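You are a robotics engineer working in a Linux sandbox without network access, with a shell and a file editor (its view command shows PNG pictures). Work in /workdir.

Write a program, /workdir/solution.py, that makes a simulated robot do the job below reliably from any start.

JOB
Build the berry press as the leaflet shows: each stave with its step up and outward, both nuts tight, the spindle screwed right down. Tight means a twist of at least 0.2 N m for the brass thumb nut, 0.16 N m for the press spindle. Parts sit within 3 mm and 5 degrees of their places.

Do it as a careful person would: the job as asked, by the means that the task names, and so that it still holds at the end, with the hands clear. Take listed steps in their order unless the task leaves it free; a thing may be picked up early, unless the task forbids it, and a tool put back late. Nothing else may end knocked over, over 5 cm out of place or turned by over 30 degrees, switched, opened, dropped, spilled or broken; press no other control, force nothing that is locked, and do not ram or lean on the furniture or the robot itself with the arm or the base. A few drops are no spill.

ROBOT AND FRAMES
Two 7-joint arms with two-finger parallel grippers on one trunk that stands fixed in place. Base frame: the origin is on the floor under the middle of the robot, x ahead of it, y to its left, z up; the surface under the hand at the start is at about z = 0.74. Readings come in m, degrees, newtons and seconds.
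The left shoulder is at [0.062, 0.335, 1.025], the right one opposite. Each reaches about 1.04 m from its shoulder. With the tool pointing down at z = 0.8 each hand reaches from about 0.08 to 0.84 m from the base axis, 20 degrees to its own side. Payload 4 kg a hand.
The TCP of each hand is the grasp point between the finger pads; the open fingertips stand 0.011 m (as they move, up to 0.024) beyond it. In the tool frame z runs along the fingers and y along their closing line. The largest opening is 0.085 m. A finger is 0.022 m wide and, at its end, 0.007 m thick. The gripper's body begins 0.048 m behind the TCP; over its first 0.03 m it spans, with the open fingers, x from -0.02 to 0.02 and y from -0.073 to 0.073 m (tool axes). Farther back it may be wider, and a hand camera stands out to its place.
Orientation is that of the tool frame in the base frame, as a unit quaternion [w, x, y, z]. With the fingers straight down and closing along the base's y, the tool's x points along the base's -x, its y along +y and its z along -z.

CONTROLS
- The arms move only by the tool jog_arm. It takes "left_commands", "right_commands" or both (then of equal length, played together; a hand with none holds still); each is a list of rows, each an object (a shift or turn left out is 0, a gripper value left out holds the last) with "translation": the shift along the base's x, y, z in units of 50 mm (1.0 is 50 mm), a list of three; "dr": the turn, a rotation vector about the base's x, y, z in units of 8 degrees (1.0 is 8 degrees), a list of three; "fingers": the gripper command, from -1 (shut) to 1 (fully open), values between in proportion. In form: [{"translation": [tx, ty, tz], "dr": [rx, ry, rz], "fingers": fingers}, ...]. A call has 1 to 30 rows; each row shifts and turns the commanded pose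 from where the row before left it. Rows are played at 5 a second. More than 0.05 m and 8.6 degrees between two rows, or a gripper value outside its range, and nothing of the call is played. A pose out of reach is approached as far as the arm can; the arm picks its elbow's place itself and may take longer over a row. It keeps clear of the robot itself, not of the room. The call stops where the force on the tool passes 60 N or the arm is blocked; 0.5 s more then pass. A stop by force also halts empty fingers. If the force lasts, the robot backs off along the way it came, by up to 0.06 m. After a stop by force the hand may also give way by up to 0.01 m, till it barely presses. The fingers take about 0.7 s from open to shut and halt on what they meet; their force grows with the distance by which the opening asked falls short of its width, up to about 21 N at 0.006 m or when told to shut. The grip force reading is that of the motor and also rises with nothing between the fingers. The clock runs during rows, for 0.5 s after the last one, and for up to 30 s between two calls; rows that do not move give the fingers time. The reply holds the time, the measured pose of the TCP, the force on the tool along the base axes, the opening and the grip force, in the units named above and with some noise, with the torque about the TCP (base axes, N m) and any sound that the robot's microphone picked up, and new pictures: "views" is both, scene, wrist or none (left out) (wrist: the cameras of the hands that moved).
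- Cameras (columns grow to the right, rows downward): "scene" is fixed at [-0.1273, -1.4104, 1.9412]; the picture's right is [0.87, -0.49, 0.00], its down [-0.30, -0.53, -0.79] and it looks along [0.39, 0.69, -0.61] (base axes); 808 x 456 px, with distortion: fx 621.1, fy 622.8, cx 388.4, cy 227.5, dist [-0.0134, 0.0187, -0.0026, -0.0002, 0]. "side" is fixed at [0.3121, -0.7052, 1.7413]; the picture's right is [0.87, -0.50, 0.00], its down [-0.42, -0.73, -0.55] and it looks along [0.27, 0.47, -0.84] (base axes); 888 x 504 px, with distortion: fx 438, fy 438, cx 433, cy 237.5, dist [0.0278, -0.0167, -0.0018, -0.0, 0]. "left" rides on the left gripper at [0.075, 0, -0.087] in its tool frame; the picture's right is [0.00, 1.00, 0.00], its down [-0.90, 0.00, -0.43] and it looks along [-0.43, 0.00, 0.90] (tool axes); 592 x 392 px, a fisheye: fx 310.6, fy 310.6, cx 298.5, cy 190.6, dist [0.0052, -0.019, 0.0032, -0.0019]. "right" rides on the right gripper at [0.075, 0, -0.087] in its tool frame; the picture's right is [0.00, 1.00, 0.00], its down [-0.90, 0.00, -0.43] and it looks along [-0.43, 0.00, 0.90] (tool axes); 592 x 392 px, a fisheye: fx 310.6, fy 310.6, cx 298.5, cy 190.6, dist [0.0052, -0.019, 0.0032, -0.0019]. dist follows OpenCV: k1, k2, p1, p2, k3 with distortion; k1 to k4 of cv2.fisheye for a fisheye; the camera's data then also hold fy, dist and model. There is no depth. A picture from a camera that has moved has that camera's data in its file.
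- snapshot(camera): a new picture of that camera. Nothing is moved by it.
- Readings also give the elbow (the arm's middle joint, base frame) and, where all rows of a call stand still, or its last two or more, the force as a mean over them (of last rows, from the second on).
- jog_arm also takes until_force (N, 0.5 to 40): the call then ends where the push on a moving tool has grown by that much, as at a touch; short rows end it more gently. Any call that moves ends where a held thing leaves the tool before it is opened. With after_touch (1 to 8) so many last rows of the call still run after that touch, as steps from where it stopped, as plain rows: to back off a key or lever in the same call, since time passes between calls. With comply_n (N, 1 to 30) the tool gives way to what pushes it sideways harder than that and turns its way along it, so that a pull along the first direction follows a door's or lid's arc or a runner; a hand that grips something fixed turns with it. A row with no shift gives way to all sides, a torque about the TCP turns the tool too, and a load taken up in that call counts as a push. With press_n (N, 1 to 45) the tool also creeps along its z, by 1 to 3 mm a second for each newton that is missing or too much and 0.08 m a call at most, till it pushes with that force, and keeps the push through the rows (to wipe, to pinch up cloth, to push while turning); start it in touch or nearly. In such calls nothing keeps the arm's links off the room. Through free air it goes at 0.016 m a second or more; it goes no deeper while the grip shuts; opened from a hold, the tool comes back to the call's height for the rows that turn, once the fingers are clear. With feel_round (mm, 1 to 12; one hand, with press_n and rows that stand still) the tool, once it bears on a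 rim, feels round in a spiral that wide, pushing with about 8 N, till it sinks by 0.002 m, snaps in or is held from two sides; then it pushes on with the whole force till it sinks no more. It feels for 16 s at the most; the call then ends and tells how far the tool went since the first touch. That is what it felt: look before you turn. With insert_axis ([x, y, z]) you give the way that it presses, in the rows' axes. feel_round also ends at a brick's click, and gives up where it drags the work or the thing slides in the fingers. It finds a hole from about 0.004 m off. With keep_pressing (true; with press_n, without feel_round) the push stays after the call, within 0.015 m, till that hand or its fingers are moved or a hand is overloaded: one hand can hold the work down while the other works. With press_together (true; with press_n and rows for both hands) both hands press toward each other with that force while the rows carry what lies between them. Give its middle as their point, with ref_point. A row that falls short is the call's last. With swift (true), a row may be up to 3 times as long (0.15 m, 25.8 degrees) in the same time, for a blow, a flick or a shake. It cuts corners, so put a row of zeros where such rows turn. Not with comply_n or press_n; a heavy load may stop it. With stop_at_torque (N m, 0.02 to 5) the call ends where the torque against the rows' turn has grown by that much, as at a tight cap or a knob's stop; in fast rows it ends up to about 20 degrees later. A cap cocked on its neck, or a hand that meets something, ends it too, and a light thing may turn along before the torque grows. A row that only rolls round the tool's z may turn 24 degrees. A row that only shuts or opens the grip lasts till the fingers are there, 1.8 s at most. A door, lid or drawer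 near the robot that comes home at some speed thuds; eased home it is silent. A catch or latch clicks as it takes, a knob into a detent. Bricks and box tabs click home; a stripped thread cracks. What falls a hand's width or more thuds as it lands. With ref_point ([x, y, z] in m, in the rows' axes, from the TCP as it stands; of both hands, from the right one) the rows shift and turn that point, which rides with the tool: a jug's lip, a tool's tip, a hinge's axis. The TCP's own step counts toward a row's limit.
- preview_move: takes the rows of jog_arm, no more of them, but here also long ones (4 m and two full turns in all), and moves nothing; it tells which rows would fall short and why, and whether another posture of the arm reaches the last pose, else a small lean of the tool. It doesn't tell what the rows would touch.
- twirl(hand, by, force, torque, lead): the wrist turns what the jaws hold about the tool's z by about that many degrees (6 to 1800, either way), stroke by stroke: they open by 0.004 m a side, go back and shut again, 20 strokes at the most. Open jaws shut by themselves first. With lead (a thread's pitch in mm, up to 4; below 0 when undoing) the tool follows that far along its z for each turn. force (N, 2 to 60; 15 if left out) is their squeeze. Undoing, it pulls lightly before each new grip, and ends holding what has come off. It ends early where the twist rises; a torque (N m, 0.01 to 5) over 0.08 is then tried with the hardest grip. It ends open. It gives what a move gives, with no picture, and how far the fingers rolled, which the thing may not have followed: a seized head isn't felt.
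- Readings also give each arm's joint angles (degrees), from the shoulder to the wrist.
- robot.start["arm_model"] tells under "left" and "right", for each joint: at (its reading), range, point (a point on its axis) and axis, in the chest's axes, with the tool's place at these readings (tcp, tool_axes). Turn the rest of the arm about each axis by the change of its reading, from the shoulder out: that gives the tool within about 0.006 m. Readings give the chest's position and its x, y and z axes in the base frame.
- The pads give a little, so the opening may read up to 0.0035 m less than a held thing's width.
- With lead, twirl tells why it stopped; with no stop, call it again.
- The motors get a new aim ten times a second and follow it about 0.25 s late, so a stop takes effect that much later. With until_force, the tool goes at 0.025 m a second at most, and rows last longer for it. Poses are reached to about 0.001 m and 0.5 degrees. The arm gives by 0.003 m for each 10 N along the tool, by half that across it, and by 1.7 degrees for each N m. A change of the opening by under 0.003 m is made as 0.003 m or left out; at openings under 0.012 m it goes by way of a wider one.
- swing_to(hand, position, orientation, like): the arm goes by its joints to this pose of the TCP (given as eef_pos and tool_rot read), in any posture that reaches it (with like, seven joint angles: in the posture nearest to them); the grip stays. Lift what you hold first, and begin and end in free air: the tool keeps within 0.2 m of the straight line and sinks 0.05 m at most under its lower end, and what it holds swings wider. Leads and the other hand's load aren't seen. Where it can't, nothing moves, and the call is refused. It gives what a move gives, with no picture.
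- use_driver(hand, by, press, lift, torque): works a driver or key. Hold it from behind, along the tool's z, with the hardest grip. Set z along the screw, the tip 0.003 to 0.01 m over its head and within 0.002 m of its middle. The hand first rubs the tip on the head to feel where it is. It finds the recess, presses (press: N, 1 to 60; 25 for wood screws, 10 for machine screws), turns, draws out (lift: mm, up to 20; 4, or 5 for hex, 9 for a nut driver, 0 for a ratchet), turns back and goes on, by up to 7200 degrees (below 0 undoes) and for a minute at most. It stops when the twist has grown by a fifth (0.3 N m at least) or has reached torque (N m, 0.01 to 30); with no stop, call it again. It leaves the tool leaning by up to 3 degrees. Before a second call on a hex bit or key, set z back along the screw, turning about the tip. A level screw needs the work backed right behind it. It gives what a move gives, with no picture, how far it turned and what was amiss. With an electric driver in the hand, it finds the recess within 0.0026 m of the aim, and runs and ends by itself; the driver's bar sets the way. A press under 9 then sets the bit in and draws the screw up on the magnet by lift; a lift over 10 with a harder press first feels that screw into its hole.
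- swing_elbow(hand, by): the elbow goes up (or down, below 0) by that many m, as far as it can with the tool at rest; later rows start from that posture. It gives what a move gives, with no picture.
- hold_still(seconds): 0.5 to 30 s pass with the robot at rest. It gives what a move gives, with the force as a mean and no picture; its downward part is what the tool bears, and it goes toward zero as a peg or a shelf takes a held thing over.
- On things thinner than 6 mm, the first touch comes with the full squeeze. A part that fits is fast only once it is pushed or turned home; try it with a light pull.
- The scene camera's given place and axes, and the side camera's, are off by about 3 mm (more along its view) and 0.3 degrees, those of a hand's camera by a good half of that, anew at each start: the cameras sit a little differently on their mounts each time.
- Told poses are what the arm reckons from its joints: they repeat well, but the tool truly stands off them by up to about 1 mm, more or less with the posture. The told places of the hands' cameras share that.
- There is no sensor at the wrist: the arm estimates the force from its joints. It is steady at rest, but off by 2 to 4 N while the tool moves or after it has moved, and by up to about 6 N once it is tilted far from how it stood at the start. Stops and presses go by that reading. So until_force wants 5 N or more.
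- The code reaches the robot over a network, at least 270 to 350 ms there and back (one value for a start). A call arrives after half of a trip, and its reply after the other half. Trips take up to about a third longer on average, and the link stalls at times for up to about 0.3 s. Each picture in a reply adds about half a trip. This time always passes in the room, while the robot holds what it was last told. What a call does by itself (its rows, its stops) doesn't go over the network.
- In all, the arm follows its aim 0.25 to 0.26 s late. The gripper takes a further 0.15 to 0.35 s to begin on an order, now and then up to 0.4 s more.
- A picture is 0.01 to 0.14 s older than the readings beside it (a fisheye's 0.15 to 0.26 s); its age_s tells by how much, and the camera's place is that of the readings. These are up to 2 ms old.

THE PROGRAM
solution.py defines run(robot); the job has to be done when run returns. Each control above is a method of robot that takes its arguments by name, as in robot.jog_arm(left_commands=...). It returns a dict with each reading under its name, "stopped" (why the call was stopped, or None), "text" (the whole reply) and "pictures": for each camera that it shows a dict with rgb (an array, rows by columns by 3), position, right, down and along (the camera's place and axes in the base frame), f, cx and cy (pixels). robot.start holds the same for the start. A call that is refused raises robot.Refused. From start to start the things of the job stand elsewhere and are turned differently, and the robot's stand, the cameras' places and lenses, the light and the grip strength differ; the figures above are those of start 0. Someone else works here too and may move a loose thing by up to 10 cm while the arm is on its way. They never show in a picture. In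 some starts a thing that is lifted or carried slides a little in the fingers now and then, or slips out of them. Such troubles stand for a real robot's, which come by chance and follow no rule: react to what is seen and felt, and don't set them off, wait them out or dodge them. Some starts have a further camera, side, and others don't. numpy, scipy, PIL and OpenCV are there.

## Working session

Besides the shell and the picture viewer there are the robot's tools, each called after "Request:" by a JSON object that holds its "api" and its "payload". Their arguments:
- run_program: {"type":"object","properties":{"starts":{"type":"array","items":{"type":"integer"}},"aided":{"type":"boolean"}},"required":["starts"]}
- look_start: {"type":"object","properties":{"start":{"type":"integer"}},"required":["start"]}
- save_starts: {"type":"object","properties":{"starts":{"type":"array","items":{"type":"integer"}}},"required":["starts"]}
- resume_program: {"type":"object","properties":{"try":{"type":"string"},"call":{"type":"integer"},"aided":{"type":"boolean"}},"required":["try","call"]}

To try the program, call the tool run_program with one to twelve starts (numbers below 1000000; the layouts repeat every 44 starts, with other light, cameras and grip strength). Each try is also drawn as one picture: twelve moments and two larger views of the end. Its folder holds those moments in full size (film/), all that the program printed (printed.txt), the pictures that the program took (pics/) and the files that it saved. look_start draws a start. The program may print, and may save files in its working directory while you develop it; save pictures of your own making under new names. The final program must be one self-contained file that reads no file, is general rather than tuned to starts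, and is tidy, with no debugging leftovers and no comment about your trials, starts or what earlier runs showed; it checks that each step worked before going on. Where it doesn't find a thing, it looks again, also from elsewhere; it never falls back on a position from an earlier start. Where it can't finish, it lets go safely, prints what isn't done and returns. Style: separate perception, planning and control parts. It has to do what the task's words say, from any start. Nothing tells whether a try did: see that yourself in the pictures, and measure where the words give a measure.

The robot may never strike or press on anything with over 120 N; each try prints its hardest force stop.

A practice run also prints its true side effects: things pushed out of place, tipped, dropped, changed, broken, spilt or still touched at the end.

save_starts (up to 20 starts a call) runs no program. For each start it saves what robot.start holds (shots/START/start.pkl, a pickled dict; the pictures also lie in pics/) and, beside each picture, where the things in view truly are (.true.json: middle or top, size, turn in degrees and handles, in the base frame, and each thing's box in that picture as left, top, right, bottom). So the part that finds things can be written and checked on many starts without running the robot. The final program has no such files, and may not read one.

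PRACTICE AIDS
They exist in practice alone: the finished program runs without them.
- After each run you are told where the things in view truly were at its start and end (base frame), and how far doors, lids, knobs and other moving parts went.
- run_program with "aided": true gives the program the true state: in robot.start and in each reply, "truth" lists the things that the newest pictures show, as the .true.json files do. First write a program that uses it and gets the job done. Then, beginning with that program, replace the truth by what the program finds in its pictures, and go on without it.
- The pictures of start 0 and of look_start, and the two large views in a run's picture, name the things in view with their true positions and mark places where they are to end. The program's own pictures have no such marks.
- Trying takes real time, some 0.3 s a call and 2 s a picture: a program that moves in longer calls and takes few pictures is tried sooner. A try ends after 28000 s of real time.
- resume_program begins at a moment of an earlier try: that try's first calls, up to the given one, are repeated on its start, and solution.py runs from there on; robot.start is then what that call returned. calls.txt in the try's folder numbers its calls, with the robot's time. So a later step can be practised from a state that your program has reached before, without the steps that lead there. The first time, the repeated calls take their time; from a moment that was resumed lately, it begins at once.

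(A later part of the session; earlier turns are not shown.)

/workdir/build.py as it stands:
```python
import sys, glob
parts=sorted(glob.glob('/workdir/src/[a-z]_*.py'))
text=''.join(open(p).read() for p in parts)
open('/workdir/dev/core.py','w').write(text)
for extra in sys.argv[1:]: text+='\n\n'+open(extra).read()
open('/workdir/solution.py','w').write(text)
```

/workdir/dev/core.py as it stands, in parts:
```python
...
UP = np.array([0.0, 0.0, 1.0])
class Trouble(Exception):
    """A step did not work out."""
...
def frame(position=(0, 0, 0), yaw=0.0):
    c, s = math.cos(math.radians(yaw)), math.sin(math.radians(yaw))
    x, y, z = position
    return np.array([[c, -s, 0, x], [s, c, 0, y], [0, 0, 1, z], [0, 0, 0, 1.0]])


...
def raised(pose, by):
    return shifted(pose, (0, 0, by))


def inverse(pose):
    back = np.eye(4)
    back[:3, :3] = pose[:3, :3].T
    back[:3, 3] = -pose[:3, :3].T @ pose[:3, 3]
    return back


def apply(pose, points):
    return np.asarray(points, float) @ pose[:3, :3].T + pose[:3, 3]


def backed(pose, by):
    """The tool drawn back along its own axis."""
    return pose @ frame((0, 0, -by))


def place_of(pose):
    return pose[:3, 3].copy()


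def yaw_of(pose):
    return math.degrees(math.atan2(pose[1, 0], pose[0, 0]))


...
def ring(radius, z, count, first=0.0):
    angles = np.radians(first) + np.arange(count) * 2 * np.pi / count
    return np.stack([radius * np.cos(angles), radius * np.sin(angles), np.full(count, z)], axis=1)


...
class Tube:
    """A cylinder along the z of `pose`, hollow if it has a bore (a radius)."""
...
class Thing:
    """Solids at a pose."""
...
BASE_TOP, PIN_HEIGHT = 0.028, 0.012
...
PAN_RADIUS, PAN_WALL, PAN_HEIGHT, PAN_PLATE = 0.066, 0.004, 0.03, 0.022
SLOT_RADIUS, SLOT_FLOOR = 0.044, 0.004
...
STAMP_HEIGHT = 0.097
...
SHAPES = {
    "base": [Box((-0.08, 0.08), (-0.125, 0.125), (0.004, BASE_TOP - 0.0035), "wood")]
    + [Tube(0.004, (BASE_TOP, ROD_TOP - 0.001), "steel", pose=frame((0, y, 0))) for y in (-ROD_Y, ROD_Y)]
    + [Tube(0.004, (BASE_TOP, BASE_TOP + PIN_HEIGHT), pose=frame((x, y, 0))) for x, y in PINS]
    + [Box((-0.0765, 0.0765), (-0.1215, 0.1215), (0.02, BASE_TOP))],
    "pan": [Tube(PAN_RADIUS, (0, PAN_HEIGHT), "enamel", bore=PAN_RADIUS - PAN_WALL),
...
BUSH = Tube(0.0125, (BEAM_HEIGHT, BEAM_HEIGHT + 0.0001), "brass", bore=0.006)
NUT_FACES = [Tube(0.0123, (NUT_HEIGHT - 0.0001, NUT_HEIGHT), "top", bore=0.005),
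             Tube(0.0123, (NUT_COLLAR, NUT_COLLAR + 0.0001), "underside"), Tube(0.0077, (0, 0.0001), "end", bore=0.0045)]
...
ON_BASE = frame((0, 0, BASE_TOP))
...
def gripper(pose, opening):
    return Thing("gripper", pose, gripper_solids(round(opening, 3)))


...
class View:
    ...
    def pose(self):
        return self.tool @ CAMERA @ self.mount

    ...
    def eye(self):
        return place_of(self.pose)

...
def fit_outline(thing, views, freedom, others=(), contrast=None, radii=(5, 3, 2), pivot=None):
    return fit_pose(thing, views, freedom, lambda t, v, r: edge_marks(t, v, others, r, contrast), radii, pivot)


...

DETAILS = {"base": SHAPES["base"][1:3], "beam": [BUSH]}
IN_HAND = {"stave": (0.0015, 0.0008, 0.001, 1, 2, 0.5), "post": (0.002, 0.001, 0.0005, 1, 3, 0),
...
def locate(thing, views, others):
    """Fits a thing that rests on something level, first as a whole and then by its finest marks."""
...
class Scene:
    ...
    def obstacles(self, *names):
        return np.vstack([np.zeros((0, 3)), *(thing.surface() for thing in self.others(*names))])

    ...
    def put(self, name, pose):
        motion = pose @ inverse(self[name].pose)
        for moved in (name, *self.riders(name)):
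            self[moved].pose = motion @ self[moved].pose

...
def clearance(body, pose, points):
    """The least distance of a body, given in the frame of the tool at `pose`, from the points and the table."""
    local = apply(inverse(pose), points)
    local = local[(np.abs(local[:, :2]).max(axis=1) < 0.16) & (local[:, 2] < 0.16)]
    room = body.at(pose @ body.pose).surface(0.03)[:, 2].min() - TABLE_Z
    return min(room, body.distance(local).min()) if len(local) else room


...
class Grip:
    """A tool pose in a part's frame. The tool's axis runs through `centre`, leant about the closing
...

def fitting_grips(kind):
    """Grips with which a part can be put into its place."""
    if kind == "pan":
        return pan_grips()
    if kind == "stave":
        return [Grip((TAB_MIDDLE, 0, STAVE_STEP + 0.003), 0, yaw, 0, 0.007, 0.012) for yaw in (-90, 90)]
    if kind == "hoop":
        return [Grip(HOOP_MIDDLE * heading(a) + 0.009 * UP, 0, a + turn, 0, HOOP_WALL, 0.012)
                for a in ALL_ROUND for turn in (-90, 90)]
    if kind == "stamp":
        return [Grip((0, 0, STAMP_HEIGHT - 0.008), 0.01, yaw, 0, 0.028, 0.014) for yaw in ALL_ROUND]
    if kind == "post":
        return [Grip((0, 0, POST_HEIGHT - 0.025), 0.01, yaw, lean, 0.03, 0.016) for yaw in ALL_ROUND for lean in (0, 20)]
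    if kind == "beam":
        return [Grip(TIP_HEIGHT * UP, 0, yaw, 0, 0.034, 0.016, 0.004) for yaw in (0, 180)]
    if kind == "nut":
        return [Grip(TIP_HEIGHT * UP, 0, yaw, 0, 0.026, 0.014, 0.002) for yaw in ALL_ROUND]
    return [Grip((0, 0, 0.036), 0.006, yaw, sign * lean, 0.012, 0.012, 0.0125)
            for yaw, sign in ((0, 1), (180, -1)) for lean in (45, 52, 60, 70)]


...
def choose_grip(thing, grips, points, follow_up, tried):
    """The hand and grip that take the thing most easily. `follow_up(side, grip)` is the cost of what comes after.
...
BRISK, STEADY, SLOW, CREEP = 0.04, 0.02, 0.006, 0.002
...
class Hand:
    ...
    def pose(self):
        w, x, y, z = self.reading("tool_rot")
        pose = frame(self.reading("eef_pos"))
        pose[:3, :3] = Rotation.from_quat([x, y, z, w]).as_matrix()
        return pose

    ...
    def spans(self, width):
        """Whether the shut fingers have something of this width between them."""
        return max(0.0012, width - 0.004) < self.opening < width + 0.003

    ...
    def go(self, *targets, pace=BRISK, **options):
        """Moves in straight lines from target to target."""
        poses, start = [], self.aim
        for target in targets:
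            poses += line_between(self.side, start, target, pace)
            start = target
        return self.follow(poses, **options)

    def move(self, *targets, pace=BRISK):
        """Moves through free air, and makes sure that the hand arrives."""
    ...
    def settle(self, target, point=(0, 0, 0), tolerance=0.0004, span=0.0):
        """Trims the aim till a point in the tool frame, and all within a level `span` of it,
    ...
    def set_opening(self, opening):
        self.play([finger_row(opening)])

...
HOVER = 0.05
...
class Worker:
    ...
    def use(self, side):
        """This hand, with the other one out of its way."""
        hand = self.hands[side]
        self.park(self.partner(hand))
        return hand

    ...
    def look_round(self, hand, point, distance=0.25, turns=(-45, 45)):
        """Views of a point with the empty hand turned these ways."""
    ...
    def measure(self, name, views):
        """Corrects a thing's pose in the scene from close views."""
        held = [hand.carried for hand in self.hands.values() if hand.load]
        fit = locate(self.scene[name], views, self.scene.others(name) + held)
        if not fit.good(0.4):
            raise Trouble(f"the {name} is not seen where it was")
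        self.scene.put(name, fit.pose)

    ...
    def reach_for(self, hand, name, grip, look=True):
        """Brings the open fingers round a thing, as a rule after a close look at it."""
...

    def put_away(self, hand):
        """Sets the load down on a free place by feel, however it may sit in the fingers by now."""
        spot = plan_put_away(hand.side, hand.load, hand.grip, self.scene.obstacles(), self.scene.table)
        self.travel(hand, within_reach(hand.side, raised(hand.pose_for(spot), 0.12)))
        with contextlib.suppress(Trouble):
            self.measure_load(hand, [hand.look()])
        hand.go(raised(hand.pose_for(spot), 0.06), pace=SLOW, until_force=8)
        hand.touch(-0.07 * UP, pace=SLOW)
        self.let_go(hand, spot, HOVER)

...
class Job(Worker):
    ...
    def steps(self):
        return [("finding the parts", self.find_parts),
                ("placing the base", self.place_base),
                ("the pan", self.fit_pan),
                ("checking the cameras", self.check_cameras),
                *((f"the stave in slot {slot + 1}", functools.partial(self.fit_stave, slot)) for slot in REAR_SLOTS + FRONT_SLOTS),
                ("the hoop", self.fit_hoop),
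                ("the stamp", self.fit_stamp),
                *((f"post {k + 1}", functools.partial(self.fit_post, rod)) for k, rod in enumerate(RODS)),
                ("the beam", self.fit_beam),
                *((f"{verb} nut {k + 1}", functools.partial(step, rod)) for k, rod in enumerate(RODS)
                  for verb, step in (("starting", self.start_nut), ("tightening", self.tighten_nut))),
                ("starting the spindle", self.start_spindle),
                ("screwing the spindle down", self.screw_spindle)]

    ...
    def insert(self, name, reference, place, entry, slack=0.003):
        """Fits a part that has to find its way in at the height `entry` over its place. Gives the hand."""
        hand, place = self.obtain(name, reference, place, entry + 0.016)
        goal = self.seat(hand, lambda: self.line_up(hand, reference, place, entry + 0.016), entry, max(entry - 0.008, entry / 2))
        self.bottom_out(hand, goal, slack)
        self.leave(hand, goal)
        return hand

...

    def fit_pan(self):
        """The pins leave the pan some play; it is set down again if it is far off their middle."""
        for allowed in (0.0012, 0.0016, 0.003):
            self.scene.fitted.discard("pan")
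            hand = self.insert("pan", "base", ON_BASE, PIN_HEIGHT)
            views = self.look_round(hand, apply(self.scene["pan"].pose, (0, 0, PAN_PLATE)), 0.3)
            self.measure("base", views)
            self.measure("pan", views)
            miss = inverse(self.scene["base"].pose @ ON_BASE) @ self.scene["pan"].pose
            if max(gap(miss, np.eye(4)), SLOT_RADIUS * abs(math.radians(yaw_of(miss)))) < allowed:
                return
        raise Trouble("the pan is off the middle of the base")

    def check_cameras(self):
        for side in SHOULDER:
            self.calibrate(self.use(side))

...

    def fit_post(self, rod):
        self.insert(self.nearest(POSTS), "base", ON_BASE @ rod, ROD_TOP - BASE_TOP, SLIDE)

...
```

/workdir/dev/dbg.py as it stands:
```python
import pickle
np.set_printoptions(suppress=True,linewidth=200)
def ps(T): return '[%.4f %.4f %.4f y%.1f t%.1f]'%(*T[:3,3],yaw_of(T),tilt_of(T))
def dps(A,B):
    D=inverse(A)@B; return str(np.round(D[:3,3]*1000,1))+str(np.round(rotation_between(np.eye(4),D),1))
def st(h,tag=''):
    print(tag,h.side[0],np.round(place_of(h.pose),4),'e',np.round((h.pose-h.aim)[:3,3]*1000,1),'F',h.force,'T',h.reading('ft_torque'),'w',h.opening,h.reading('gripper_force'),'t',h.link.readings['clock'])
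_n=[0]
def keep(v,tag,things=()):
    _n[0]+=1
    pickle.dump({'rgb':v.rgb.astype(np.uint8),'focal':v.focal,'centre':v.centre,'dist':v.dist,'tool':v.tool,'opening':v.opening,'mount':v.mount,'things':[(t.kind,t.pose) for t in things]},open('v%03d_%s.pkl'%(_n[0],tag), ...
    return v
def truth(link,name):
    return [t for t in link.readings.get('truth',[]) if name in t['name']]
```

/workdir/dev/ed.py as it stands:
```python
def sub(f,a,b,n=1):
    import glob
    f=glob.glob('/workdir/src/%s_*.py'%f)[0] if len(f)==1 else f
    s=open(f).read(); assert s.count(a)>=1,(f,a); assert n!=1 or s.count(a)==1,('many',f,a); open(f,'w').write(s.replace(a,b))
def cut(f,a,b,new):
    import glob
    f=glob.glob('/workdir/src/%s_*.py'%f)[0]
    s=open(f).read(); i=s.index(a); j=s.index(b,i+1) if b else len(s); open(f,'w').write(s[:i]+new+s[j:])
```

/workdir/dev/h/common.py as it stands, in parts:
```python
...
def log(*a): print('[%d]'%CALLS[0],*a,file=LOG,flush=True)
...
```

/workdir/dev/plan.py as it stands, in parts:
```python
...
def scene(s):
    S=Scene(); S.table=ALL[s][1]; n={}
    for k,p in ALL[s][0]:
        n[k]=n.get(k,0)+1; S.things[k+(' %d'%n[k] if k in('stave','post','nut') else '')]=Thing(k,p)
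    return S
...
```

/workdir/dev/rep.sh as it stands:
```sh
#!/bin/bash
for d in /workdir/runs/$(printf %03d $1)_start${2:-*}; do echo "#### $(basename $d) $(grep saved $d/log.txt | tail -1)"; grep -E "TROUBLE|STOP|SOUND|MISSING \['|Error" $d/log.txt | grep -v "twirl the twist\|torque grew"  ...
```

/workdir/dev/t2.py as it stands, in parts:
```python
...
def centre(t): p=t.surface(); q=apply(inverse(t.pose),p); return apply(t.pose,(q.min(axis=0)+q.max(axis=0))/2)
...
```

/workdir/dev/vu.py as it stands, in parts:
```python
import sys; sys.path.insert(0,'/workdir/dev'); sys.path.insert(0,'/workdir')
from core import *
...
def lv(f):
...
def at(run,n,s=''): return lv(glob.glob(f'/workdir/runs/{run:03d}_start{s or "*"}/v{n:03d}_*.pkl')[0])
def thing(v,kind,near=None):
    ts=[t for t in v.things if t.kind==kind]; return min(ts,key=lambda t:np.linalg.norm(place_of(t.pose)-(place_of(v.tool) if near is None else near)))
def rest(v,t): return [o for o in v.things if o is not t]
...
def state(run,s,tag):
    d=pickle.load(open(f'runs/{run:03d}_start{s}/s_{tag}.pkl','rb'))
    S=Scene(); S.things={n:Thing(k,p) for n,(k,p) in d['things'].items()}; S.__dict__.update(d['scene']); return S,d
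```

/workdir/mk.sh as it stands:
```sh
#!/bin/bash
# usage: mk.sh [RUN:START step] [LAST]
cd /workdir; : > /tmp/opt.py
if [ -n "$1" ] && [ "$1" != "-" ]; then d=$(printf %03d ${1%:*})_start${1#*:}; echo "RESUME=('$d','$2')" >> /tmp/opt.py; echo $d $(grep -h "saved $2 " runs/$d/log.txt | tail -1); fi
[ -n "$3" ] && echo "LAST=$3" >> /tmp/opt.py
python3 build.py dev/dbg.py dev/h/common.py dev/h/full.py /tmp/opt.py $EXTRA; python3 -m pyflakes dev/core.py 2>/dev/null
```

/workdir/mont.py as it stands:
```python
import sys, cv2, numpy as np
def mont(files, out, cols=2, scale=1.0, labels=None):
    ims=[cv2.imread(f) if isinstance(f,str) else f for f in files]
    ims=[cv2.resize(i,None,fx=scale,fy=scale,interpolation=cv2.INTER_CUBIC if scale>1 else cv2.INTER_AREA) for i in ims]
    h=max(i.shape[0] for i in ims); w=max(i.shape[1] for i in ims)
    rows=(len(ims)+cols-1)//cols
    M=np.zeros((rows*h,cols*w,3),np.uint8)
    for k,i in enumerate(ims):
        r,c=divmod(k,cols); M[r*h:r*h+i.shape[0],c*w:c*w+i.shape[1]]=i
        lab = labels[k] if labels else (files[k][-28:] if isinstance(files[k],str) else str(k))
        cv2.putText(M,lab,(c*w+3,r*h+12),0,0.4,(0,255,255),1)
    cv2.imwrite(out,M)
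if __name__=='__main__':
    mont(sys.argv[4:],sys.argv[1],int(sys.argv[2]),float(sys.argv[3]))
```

View /workdir/v/a.png

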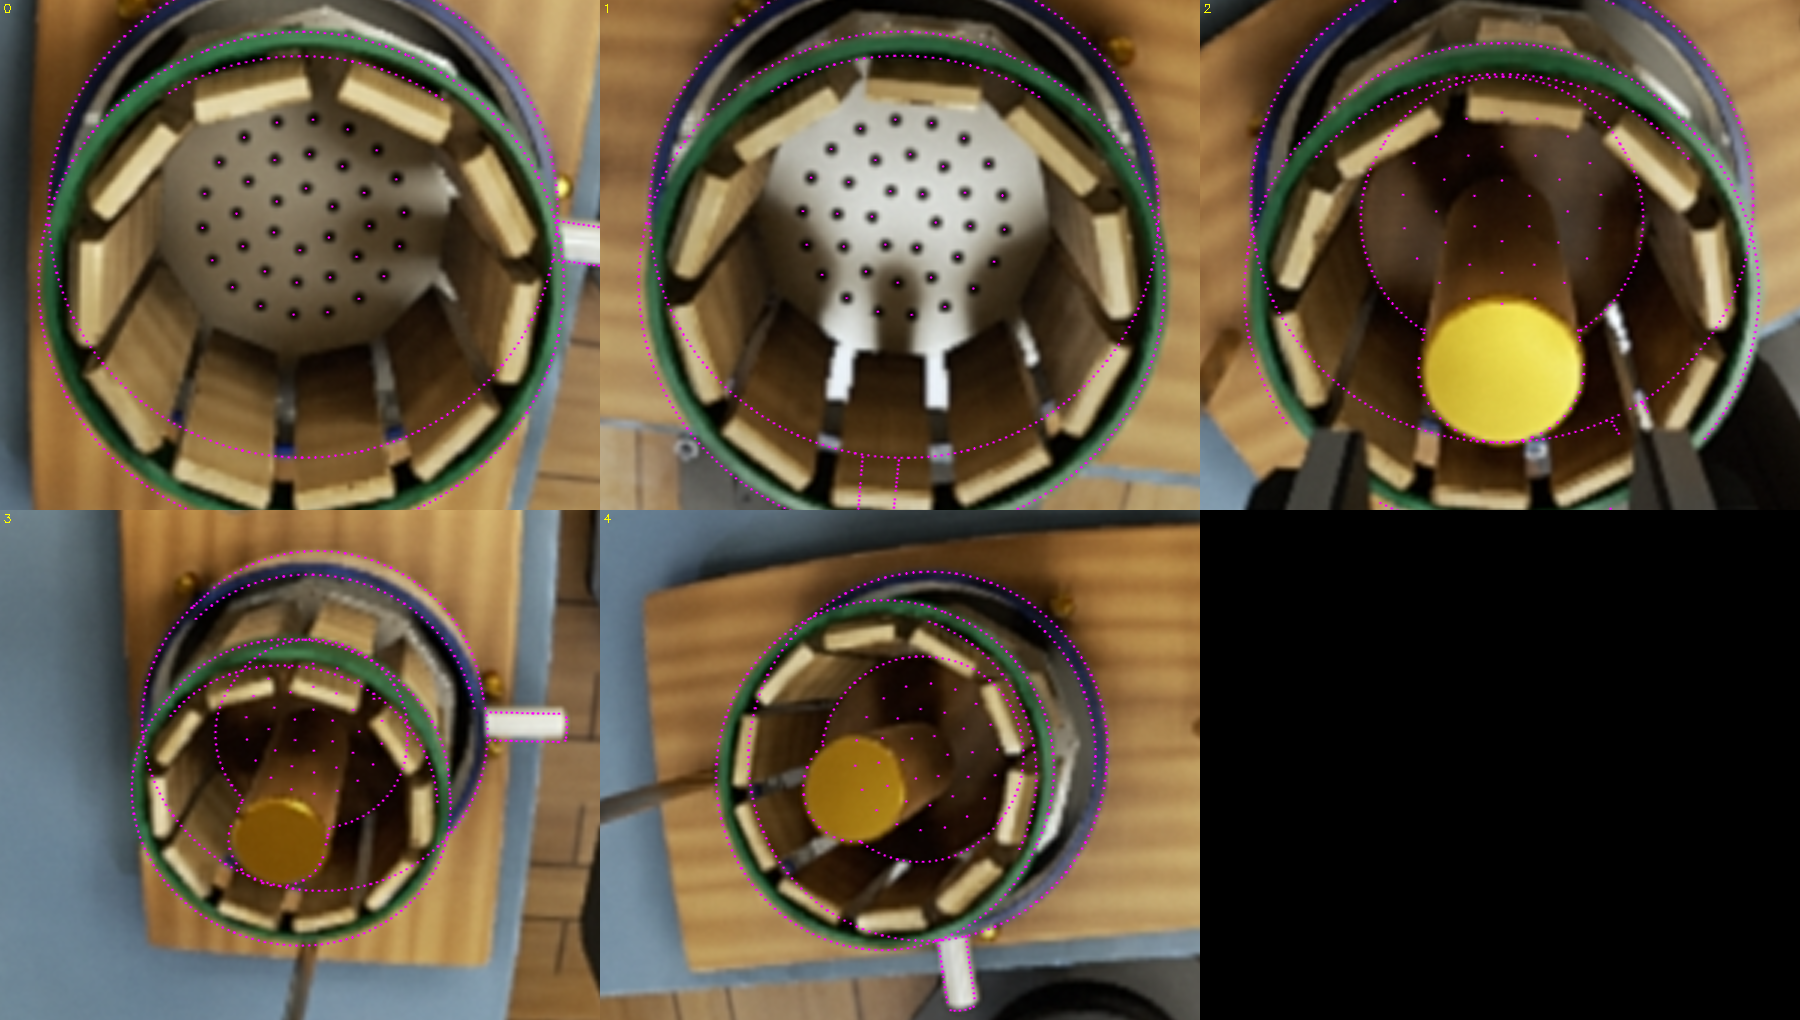

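```bash
cd /workdir; cp -r src /tmp/src_066; cat > /tmp/ed1.py <<'E'
import sys; sys.path.insert(0,'/workdir/dev')
from ed import *
sub('b','''NUT_FACES = [''','''STAMP_CAP = Tube(0.014, (STAMP_HEIGHT - 0.0001, STAMP_HEIGHT), "brass")
NUT_FACES = [''')
sub('e','''def fitting_grips(kind):''','''def sliding_grips(kind):
    """Grips with which the pan or the stamp can be slid about in its place."""
    if kind == "pan":
        return [Grip((0.09, 0, 0.012), 0.007, yaw, lean, 0.011, 0.014) for yaw in (0, 180) for lean in (0, 15, -15)]
    return fitting_grips(kind)


def fitting_grips(kind):''')
sub('g','''    def put_away(self, hand):''','''    def slide(self, hand, name, grip, goal):
        """Grips a part and slides it the little way to its goal."""
        self.reach_for(hand, name, grip, look=False)
        hand.set_opening(0)
        if hand.spans(grip.width):
            target = raised(goal @ grip.pose, hand.pose[2, 3] - (goal @ grip.pose)[2, 3])
            hand.go(goal @ inverse(self.scene[name].pose) @ hand.aim, pace=CREEP)
            hand.settle(target, place_of(inverse(grip.pose)), span=SLOT_RADIUS * (name == "pan"))
            self.scene.put(name, goal)
        hand.set_opening(grip.opening)
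        hand.move(backed(hand.aim, HOVER), pace=0.01)

    def put_away(self, hand):''')
cut('h','''    def fit_pan(self):''','''    def check_cameras''','''    def fit_pan(self):
        self.insert("pan", "base", ON_BASE, PIN_HEIGHT)

''')
sub('h','''                ("the stamp", self.fit_stamp),
''','''                ("centring the pan", functools.partial(self.centre, "pan", BASE_TOP)),
                ("the stamp", self.fit_stamp),
                ("centring the stamp", functools.partial(self.centre, "stamp", BASE_TOP + PAN_PLATE)),
''')
sub('h','''    def fit_post(self, rod):''','''    def centre(self, name, height):
        """The pan has play between its pins, and the stamp in the basket. Slides one of them to the base's middle."""
        for allowed in (0.001, 0.0012, 0.0015, 0.002, 0.003):
            part, base = self.scene[name], self.scene["base"]
            side, grip = choose_grip(part, sliding_grips(name), self.scene.obstacles(name), lambda s, g: 0, self.tried_grips)
            hand = self.use(side or "left")
            views = self.look_round(hand, apply(base.pose, (0, 0, 0.1)), 0.23)
            self.measure("base", views)
            self.measure(name, views)
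            goal = frame(apply(base.pose, height * UP), yaw_of((base if name == "pan" else part).pose))
            if np.linalg.norm((apply(goal, ring(SLOT_RADIUS, 0, 10)) - apply(part.pose, ring(SLOT_RADIUS, 0, 10)))[:, :2], axis=1).max() < allowed:
                return
            if side is not None:
                self.slide(hand, name, grip, goal)
        raise Trouble(f"the {name} is off the middle of the base")

    def fit_post(self, rod):''')
sub('d','''DETAILS = {"base": SHAPES["base"][1:3], "beam": [BUSH]}''','''DETAILS = {"base": SHAPES["base"][1:3], "beam": [BUSH], "stamp": [STAMP_CAP]}''')
E
python3 /tmp/ed1.py; python3 build.py; cat > /tmp/e1.py <<'E'
from vu import *
import re
TR={44:(.484-.481,-.042+.043),46:(0,0),47:(-.002,.0035),48:(.001,.0025),49:(.0005,.0005),50:(.001,.0007),51:(-.0017,.0015),52:(.0012,0),53:(-.001,.0017),54:(.0015,-.001),56:(.002,-.0007),58:(.0015,0)}
for s in TR:
    L=open(f'runs/066_start{s}/log.txt').read(); i=L.index('== step 16'); n=int(re.search(r'\[(\d+)\] locate base 2',L[i:]).group(1))
    fs=[f for f in sorted(glob.glob(f'runs/066_start{s}/v*.pkl')) if n-6<int(os.path.basename(f)[1:].split('_')[0])<=n][-2:]
    vs=[lv(f) for f in fs]; v=vs[0]; b=thing(v,'base'); t=thing(v,'stamp',place_of(b.pose))
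    fb=locate(b,vs,rest(v,b)); t0=fb.pose@inverse(b.pose)@t.pose
    f=locate(t.at(t0),vs,rest(v,t))
    cap=fit_outline(Thing('stamp',t0,[STAMP_CAP]),vs,(.003,.003,0,0,0,0),(),None,(6,4,3,2))
    cap3=fit_outline(Thing('stamp',t0,[STAMP_CAP]),vs,(.003,.003,0.003,0,0,0),(),None,(6,4,3,2))
    print(s,'true',1000*np.array(TR[s]),'scene',np.round(1000*(t0-fb.pose)[:2,3],1),'locate',np.round(1000*(f.pose-fb.pose)[:2,3],1),'%.2f'%f.support,'cap',np.round(1000*(cap.pose-fb.pose)[:2,3],1),'%.2f'%cap.support,np.round(1000*(cap3.pose-fb.pose)[:3,3],1))
    S,d=state(66,s,'14')
    side,g=choose_grip(S['pan'],sliding_grips('pan'),S.obstacles('pan'),lambda s,g:0,[])
    print('     grip',side,g and ps(S['pan'].pose@g.pose), g and clearance(gripper(np.eye(4),g.opening),S['pan'].pose@g.pose,S.obstacles('pan')).round(4))
E
cd dev; PYTHONPATH=$PYTHONPATH:. python3 /tmp/e1.py
```

```text
44 true [3. 1.] scene [ 1.3 -0. ] locate [ 2.7 -0.3] 0.74 cap [ 2.7 -0.3] 0.83 [ 2.7 -0.2 49.8]
     grip right [0.3925 -0.0459 0.7975 y1.7 t180.0] 0.003
46 true [0 0] scene [ 0.6 -0.2] locate [-0.4 -0.3] 0.79 cap [-0.3 -0.3] 0.96 [-0.8  0.8 47.8]
     grip right [0.3620 0.0233 0.7975 y10.9 t180.0] 0.004
47 true [-2.   3.5] scene [-1.1  2.7] locate [-2.   2.8] 0.69 cap [-2.   2.8] 0.89 [-2.   3.1 49. ]
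     grip right [0.3874 0.0017 0.7975 y1.3 t180.0] 0.0052
48 true [1.  2.5] scene [0.1 1.9] locate [1.  1.9] 0.73 cap [0.7 1.8] 0.92 [ 0.1  1.6 47.9]
     grip left [0.4785 -0.1616 0.7975 y-65.7 t180.0] 0.0031
49 true [0.5 0.5] scene [0.8 0.2] locate [ 0.4 -0.7] 0.77 cap [ 0.4 -0.7] 0.91 [ 0.2 -0.1 48.6]
     grip left [0.3305 0.0443 0.7975 y-2.0 t180.0] 0.0036
50 true [1.  0.7] scene [0.5 0.5] locate [ 1.9 -0.5] 0.76 cap [ 1.8 -0.5] 0.85 [ 1.6  0.2 48.6]
     grip right [0.3687 0.0040 0.7975 y4.5 t180.0] 0.0039
51 true [-1.7  1.5] scene [-0.4  1. ] locate [-1.7  0.9] 0.69 cap [-1.6  0.9] 0.84 [-1.5  1.7 48.2]
     grip left [0.4403 -0.0114 0.7975 y-4.1 t180.0] 0.0047
52 true [1.2 0. ] scene [1.6 0.6] locate [ 0.9 -0.3] 0.82 cap [ 0.9 -0.3] 0.93 [ 0.9  0.  49.4]
     grip right [0.3527 -0.0174 0.7975 y-2.3 t180.0] 0.0026
53 true [-1.   1.7] scene [0.2 0.4] locate [-0.5  0.9] 0.80 cap [-0.6  0.9] 0.96 [-1.2  1.9 47.9]
     grip right [0.3713 0.0408 0.7975 y21.6 t180.0] 0.004
54 true [ 1.5 -1. ] scene [1.2 0.3] locate [ 1.5 -1.1] 0.70 cap [ 1.5 -1. ] 0.89 [ 1.6 -0.5 48.3]
     grip right [0.4121 0.0015 0.7975 y10.9 t180.0] 0.0031
56 true [ 2.  -0.7] scene [0.7 0.7] locate [ 1.9 -0.9] 0.83 cap [ 1.9 -0.9] 0.91 [ 1.7 -0.1 47.9]
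     grip right [0.4009 0.0111 0.7975 y6.0 t180.0] 0.0034
58 true [1.5 0. ] scene [2.1 0.2] locate [ 1.3 -0.3] 0.75 cap [ 1.3 -0.3] 0.94 [ 1.3 -0.1 49.3]
     grip left [0.3933 -0.0066 0.7975 y-8.8 t180.0] 0.0023
```

```bash
cd /workdir; ./mk.sh 66:47 14 17
```

```text
066_start47 [494] saved 14 clock 1031.7 real 738
```

Request:
{"api": "resume_program", "payload": {"try": "066_start47", "call": 494, "aided": true}}

```text
start 47: the program ran to its end; ended at 1183 s after 80 calls; force stops 0; side effects: none; picture: runs/067_start47/film.png
truly, at the start (base frame, m): press base middle [0.681, -0.037, 0.836], turned -89.0 degrees; juice pan middle [0.691, 0.207, 0.755], turned -94.0 degrees; basket stave middle [0.727, -0.24, 0.792], turned -120.0 degrees; basket stave middle [0.705, -0.276, 0.792], turned -120.0 degrees; basket stave middle [0.684, -0.313, 0.792], turned -120.0 degrees; basket stave middle [0.663, -0.349, 0.792], turned -120.0 degrees; basket stave middle [0.642, -0.385, 0.792], turned -120.0 degrees; basket stave middle [0.772, -0.267, 0.792], turned -120.0 degrees; basket stave middle [0.75, -0.303, 0.792], turned -120.0 degrees; basket stave middle [0.729, -0.339, 0.792], turned -120.0 degrees; basket stave middle [0.708, -0.375, 0.792], turned -120.0 degrees; basket stave middle [0.686, -0.411, 0.792], turned -120.0 degrees; green hoop middle [0.738, 0.393, 0.748], turned -81.0 degrees; press stamp middle [0.455, 0.146, 0.788], turned 3.0 degrees; press post middle [0.499, 0.349, 0.802], turned 20.0 degrees; press post middle [0.563, 0.166, 0.802], turned 78.0 degrees
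truly, at the end (base frame, m): press base middle [0.478, 0.001, 0.836], turned -89.0 degrees; juice pan middle [0.463, 0.001, 0.783], turned -89.0 degrees; basket stave middle [0.435, 0.001, 0.819], turned -89.0 degrees; basket stave middle [0.492, 0.044, 0.819], turned 163.0 degrees; basket stave middle [0.523, 0.003, 0.819], turned 91.0 degrees; basket stave middle [0.515, -0.023, 0.819], turned 55.0 degrees; basket stave middle [0.494, -0.039, 0.819], turned 19.0 degrees; basket stave middle [0.466, -0.04, 0.819], turned -17.0 degrees; basket stave middle [0.443, -0.024, 0.819], turned -53.0 degrees; basket stave middle [0.443, 0.027, 0.819], turned -125.0 degrees; basket stave middle [0.465, 0.044, 0.819], turned -161.0 degrees; basket stave middle [0.514, 0.028, 0.819], turned 127.0 degrees; green hoop middle [0.479, 0.001, 0.855], turned -84.0 degrees; press stamp middle [0.478, 0.001, 0.838], turned 6.0 degrees; press post middle [0.499, 0.349, 0.802], turned 20.0 degrees; press post middle [0.578, 0.298, 0.802], turned 66.0 degrees
The press is built.
```

```bash
cd /workdir; grep -v TRUTH runs/067_start47/log.txt | cut -c1-160; python3 dev/errs.py 67 15 16 17
```

```text
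[494] == step 15 centring the pan
[501] locate base 2 [ 0.4 -1.   0. ][ 0.   0.  -0.1] 0.83 1029 <measure
[501] locate pan 2 [0.1 0.2 0. ][ 0.  0. -0.] 1.00 144 <measure
[507] settle 3 [-0.4  0.5  0.1] [0.3 0.3 0.1] [-0.3  0.  -0.3]
[508] touch [  0.   0. -22.] False went -22.3 [0.3863 0.0029 0.7973 y1.7 t179.7] [-0.7  1.3  2.2]
[511] settle 1 [-1.4  2.8  0.2] [0.1 0.2 0.4] [ 1.3 -2.5 -0.1]
[518] locate base 2 [ 0.1 -0.   0. ][0. 0. 0.] 0.83 1026 <measure
[518] locate pan 2 [-0.5 -0.2  0. ][0.  0.  0.2] 1.00 144 <measure
[519] saved 15 clock 1079.0 real 323
[519] == step 16 the stamp
[525] locate pan 2 [-0.6  0.7  0. ][0.  0.  0.1] 1.00 144 <measure
[528] locate stamp 1 [-0.4  0.1  0. ][ 0.   0.  -1.8] 0.60 171 <measure
[533] settle 4 [ 0.2 -0.7  0.2] [0.1 0.1 0.1] [0.1 0.2 0.2]
[534] touch [  0.   0. -22.] False went -22.4 [0.4521 0.2339 0.8426 y-1.7 t179.8] [-1.4 -1.8  0. ]
[534] grip stamp left miss [ 0.5 -0.  -0.3] [0.4517 0.2341 0.8431 y-1.8 t180.0] lean0
[535] opening 0.0277
[537] locate_held stamp 1 [-0.1 -0.   0. ][ 1.   0.8 -0. ] 0.90 177 <measure_load
[539] locate_held stamp 1 [-0.1 -0.1 -0.2][-0.  -0.1  0. ] 0.89 177 <measure_load
[539] locate pan 1 [-4.9  8.1  0. ][ 0.   0.  15.9] 0.29 14 <line_up
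[540] settle 0 [ 0.  -0.3  0. ] [ 0.  -0.3  0. ] [0. 0. 0.]
[541] touch [ -0.  -0. -15.] False went -14.9 [0.4797 0.0013 0.8551 y1.0 t0.1] [-0.8 -1.1  0.2]
[543] touch [ -0.   -0.  -71.1] True went -65.1 [0.4797 0.0012 0.7900 y1.0 t0.2] [-1.4 -0.1  1.3]
[546] presence stamp 0.77
[547] saved 16 clock 1134.3 real 347
[547] == step 17 centring the stamp
[552] locate base 2 [-0.5  0.9  0. ][0.  0.  0.1] 0.85 1029 <measure
[552] locate stamp 2 [-1.1  1.7  0. ][ 0.   0.  -1.9] 0.66 257 <measure
[556] settle 1 [-0.  -0.4  0.2] [-0.  -0.1  0.2] [ 0.   0.4 -0.1]
[557] touch [  0.   0. -22.] False went -22.6 [0.4782 0.0023 0.8925 y-90.6 t179.9] [-0.6 -0.4  1.4]
[563] settle 4 [0.5 0.6 0.1] [ 0.   0.  -0.1] [ 0.3 -0.2  0. ]
[570] locate base 2 [0. 0. 0.][ 0.  0. -0.] 0.84 1030 <measure
[570] locate stamp 2 [-0.3 -0.1  0. ][0.  0.  4.4] 0.69 246 <measure
[571] saved 17 clock 1175.4 real 366
[572] touch [0. 0. 0.] False went 0.0 [0.4551 -0.0016 0.9774 y6.8 t179.7] [0.2 0.3 0.5]
[574] touch [0. 0. 0.] False went 0.0 [0.2392 -0.4990 1.0798 y-44.6 t179.5] [-1.6  1.8  3.1]
_start47 15 pan(-1.0 -1.3|0.0) hoop(-1.0 0.0|0) staves(-1.0 -1.1|2.3)
_start47 16 pan(-1.0 -0.3|0.0) hoop(-1.0 0.0|0) stamp(-1.0 -2.0|0) staves(-1.0 -1.1|2.3)
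_start47 17 pan(-1.0 -0.3|0.0) hoop(-1.0 0.0|0) stamp(0.0 0.0|0) staves(-1.0 -1.1|2.3)
```

```bash
cd /workdir; N=14 W=170 dev/rep.sh 66 | grep -v "held thing left"
```

```text
#### 066_start44 [1137] saved 24 clock 2614.0 real 1712
[303] survey  MISSING ['stave 5']
[454] TROUBLE the left hand falls short of its aim < obtain set_aside take reach_for move
[540] TROUBLE the stamp is not seen where it was < insert obtain take reach_for measure
[751] TROUBLE the beam does not go all the way down  go fit_beam drop_in
[778] survey  MISSING ['beam']
#### 066_start46 [1016] saved 24 clock 2419.9 real 1635
[511] survey  MISSING ['post 1']
[594] survey  MISSING ['beam']
#### 066_start47 [953] saved 24 clock 2191.8 real 1507
[65] TROUBLE the beam is not seen where it was < place_base set_aside take reach_for measure
#### 066_start48 [921] saved 24 clock 2312.0 real 1556
[101] survey  MISSING ['beam']
[580] TROUBLE the right hand falls short of its aim < obtain take reach_for travel move
[652] TROUBLE the fingers did not get hold of the nut 1 < start_nut obtain take close_on close_on
#### 066_start49 [965] saved 24 clock 2343.6 real 1667
[586] SOUND ['heard: thud']
[612] survey  MISSING ['nut 1']
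#### 066_start50 [851] saved 24 clock 2050.6 real 1441
#### 066_start51 [1233] saved 24 clock 2927.1 real 1949
[82] TROUBLE the stamp is not seen where it was < place_base set_aside take reach_for measure
[109] survey stamp[0.4929 -0.0675 0.7400 y1.9 t0.0] MISSING ['beam']
[714] TROUBLE the beam has not been found  go fit_beam obtain __getitem__
[741] survey  MISSING ['beam']
[858] TROUBLE the beam is not seen in the fingers  go fit_beam measure_load
[862] TROUBLE the beam is not seen in the fingers  clear_hands withdraw put_away measure_load
[891] survey  MISSING ['beam']
#### 066_start52 [889] saved 24 clock 2253.1 real 1569
[563] TROUBLE the nut 2 has slipped out of the fingers < go start_nut obtain take measure_load
[590] survey  MISSING ['nut 2']
[637] survey  MISSING ['nut 2']
#### 066_start53 [820] saved 24 clock 2030.7 real 1416
[423] TROUBLE the stamp is not seen where it was < insert obtain take reach_for measure
#### 066_start54 [914] saved 24 clock 2213.8 real 1570
[107] TROUBLE the pan is not seen where it was < insert obtain take reach_for measure
[134] survey pan[0.7236 0.1533 0.7400 y178.8 t0.0] MISSING ['beam']
#### 066_start56 [886] saved 24 clock 2166.3 real 1503
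[28] survey base[0.6470 0.0338 0.7400 y171.0 t0.0] leaflet[0.8342 -0.0555 0.7400 y-6.5 t0.0] rack[0.6842 -0.2733 0.7400 y-164.7 t0.0] pan[0.7168 0.2626 0.7400 y179.4 t0.0
[28] TROUBLE not seen: spindle  go find_parts
[55] survey  MISSING ['spindle']
[107] SOUND ['heard: thud']
[133] survey  MISSING ['beam']
#### 066_start58 [793] saved 24 clock 1971.7 real 1410
```

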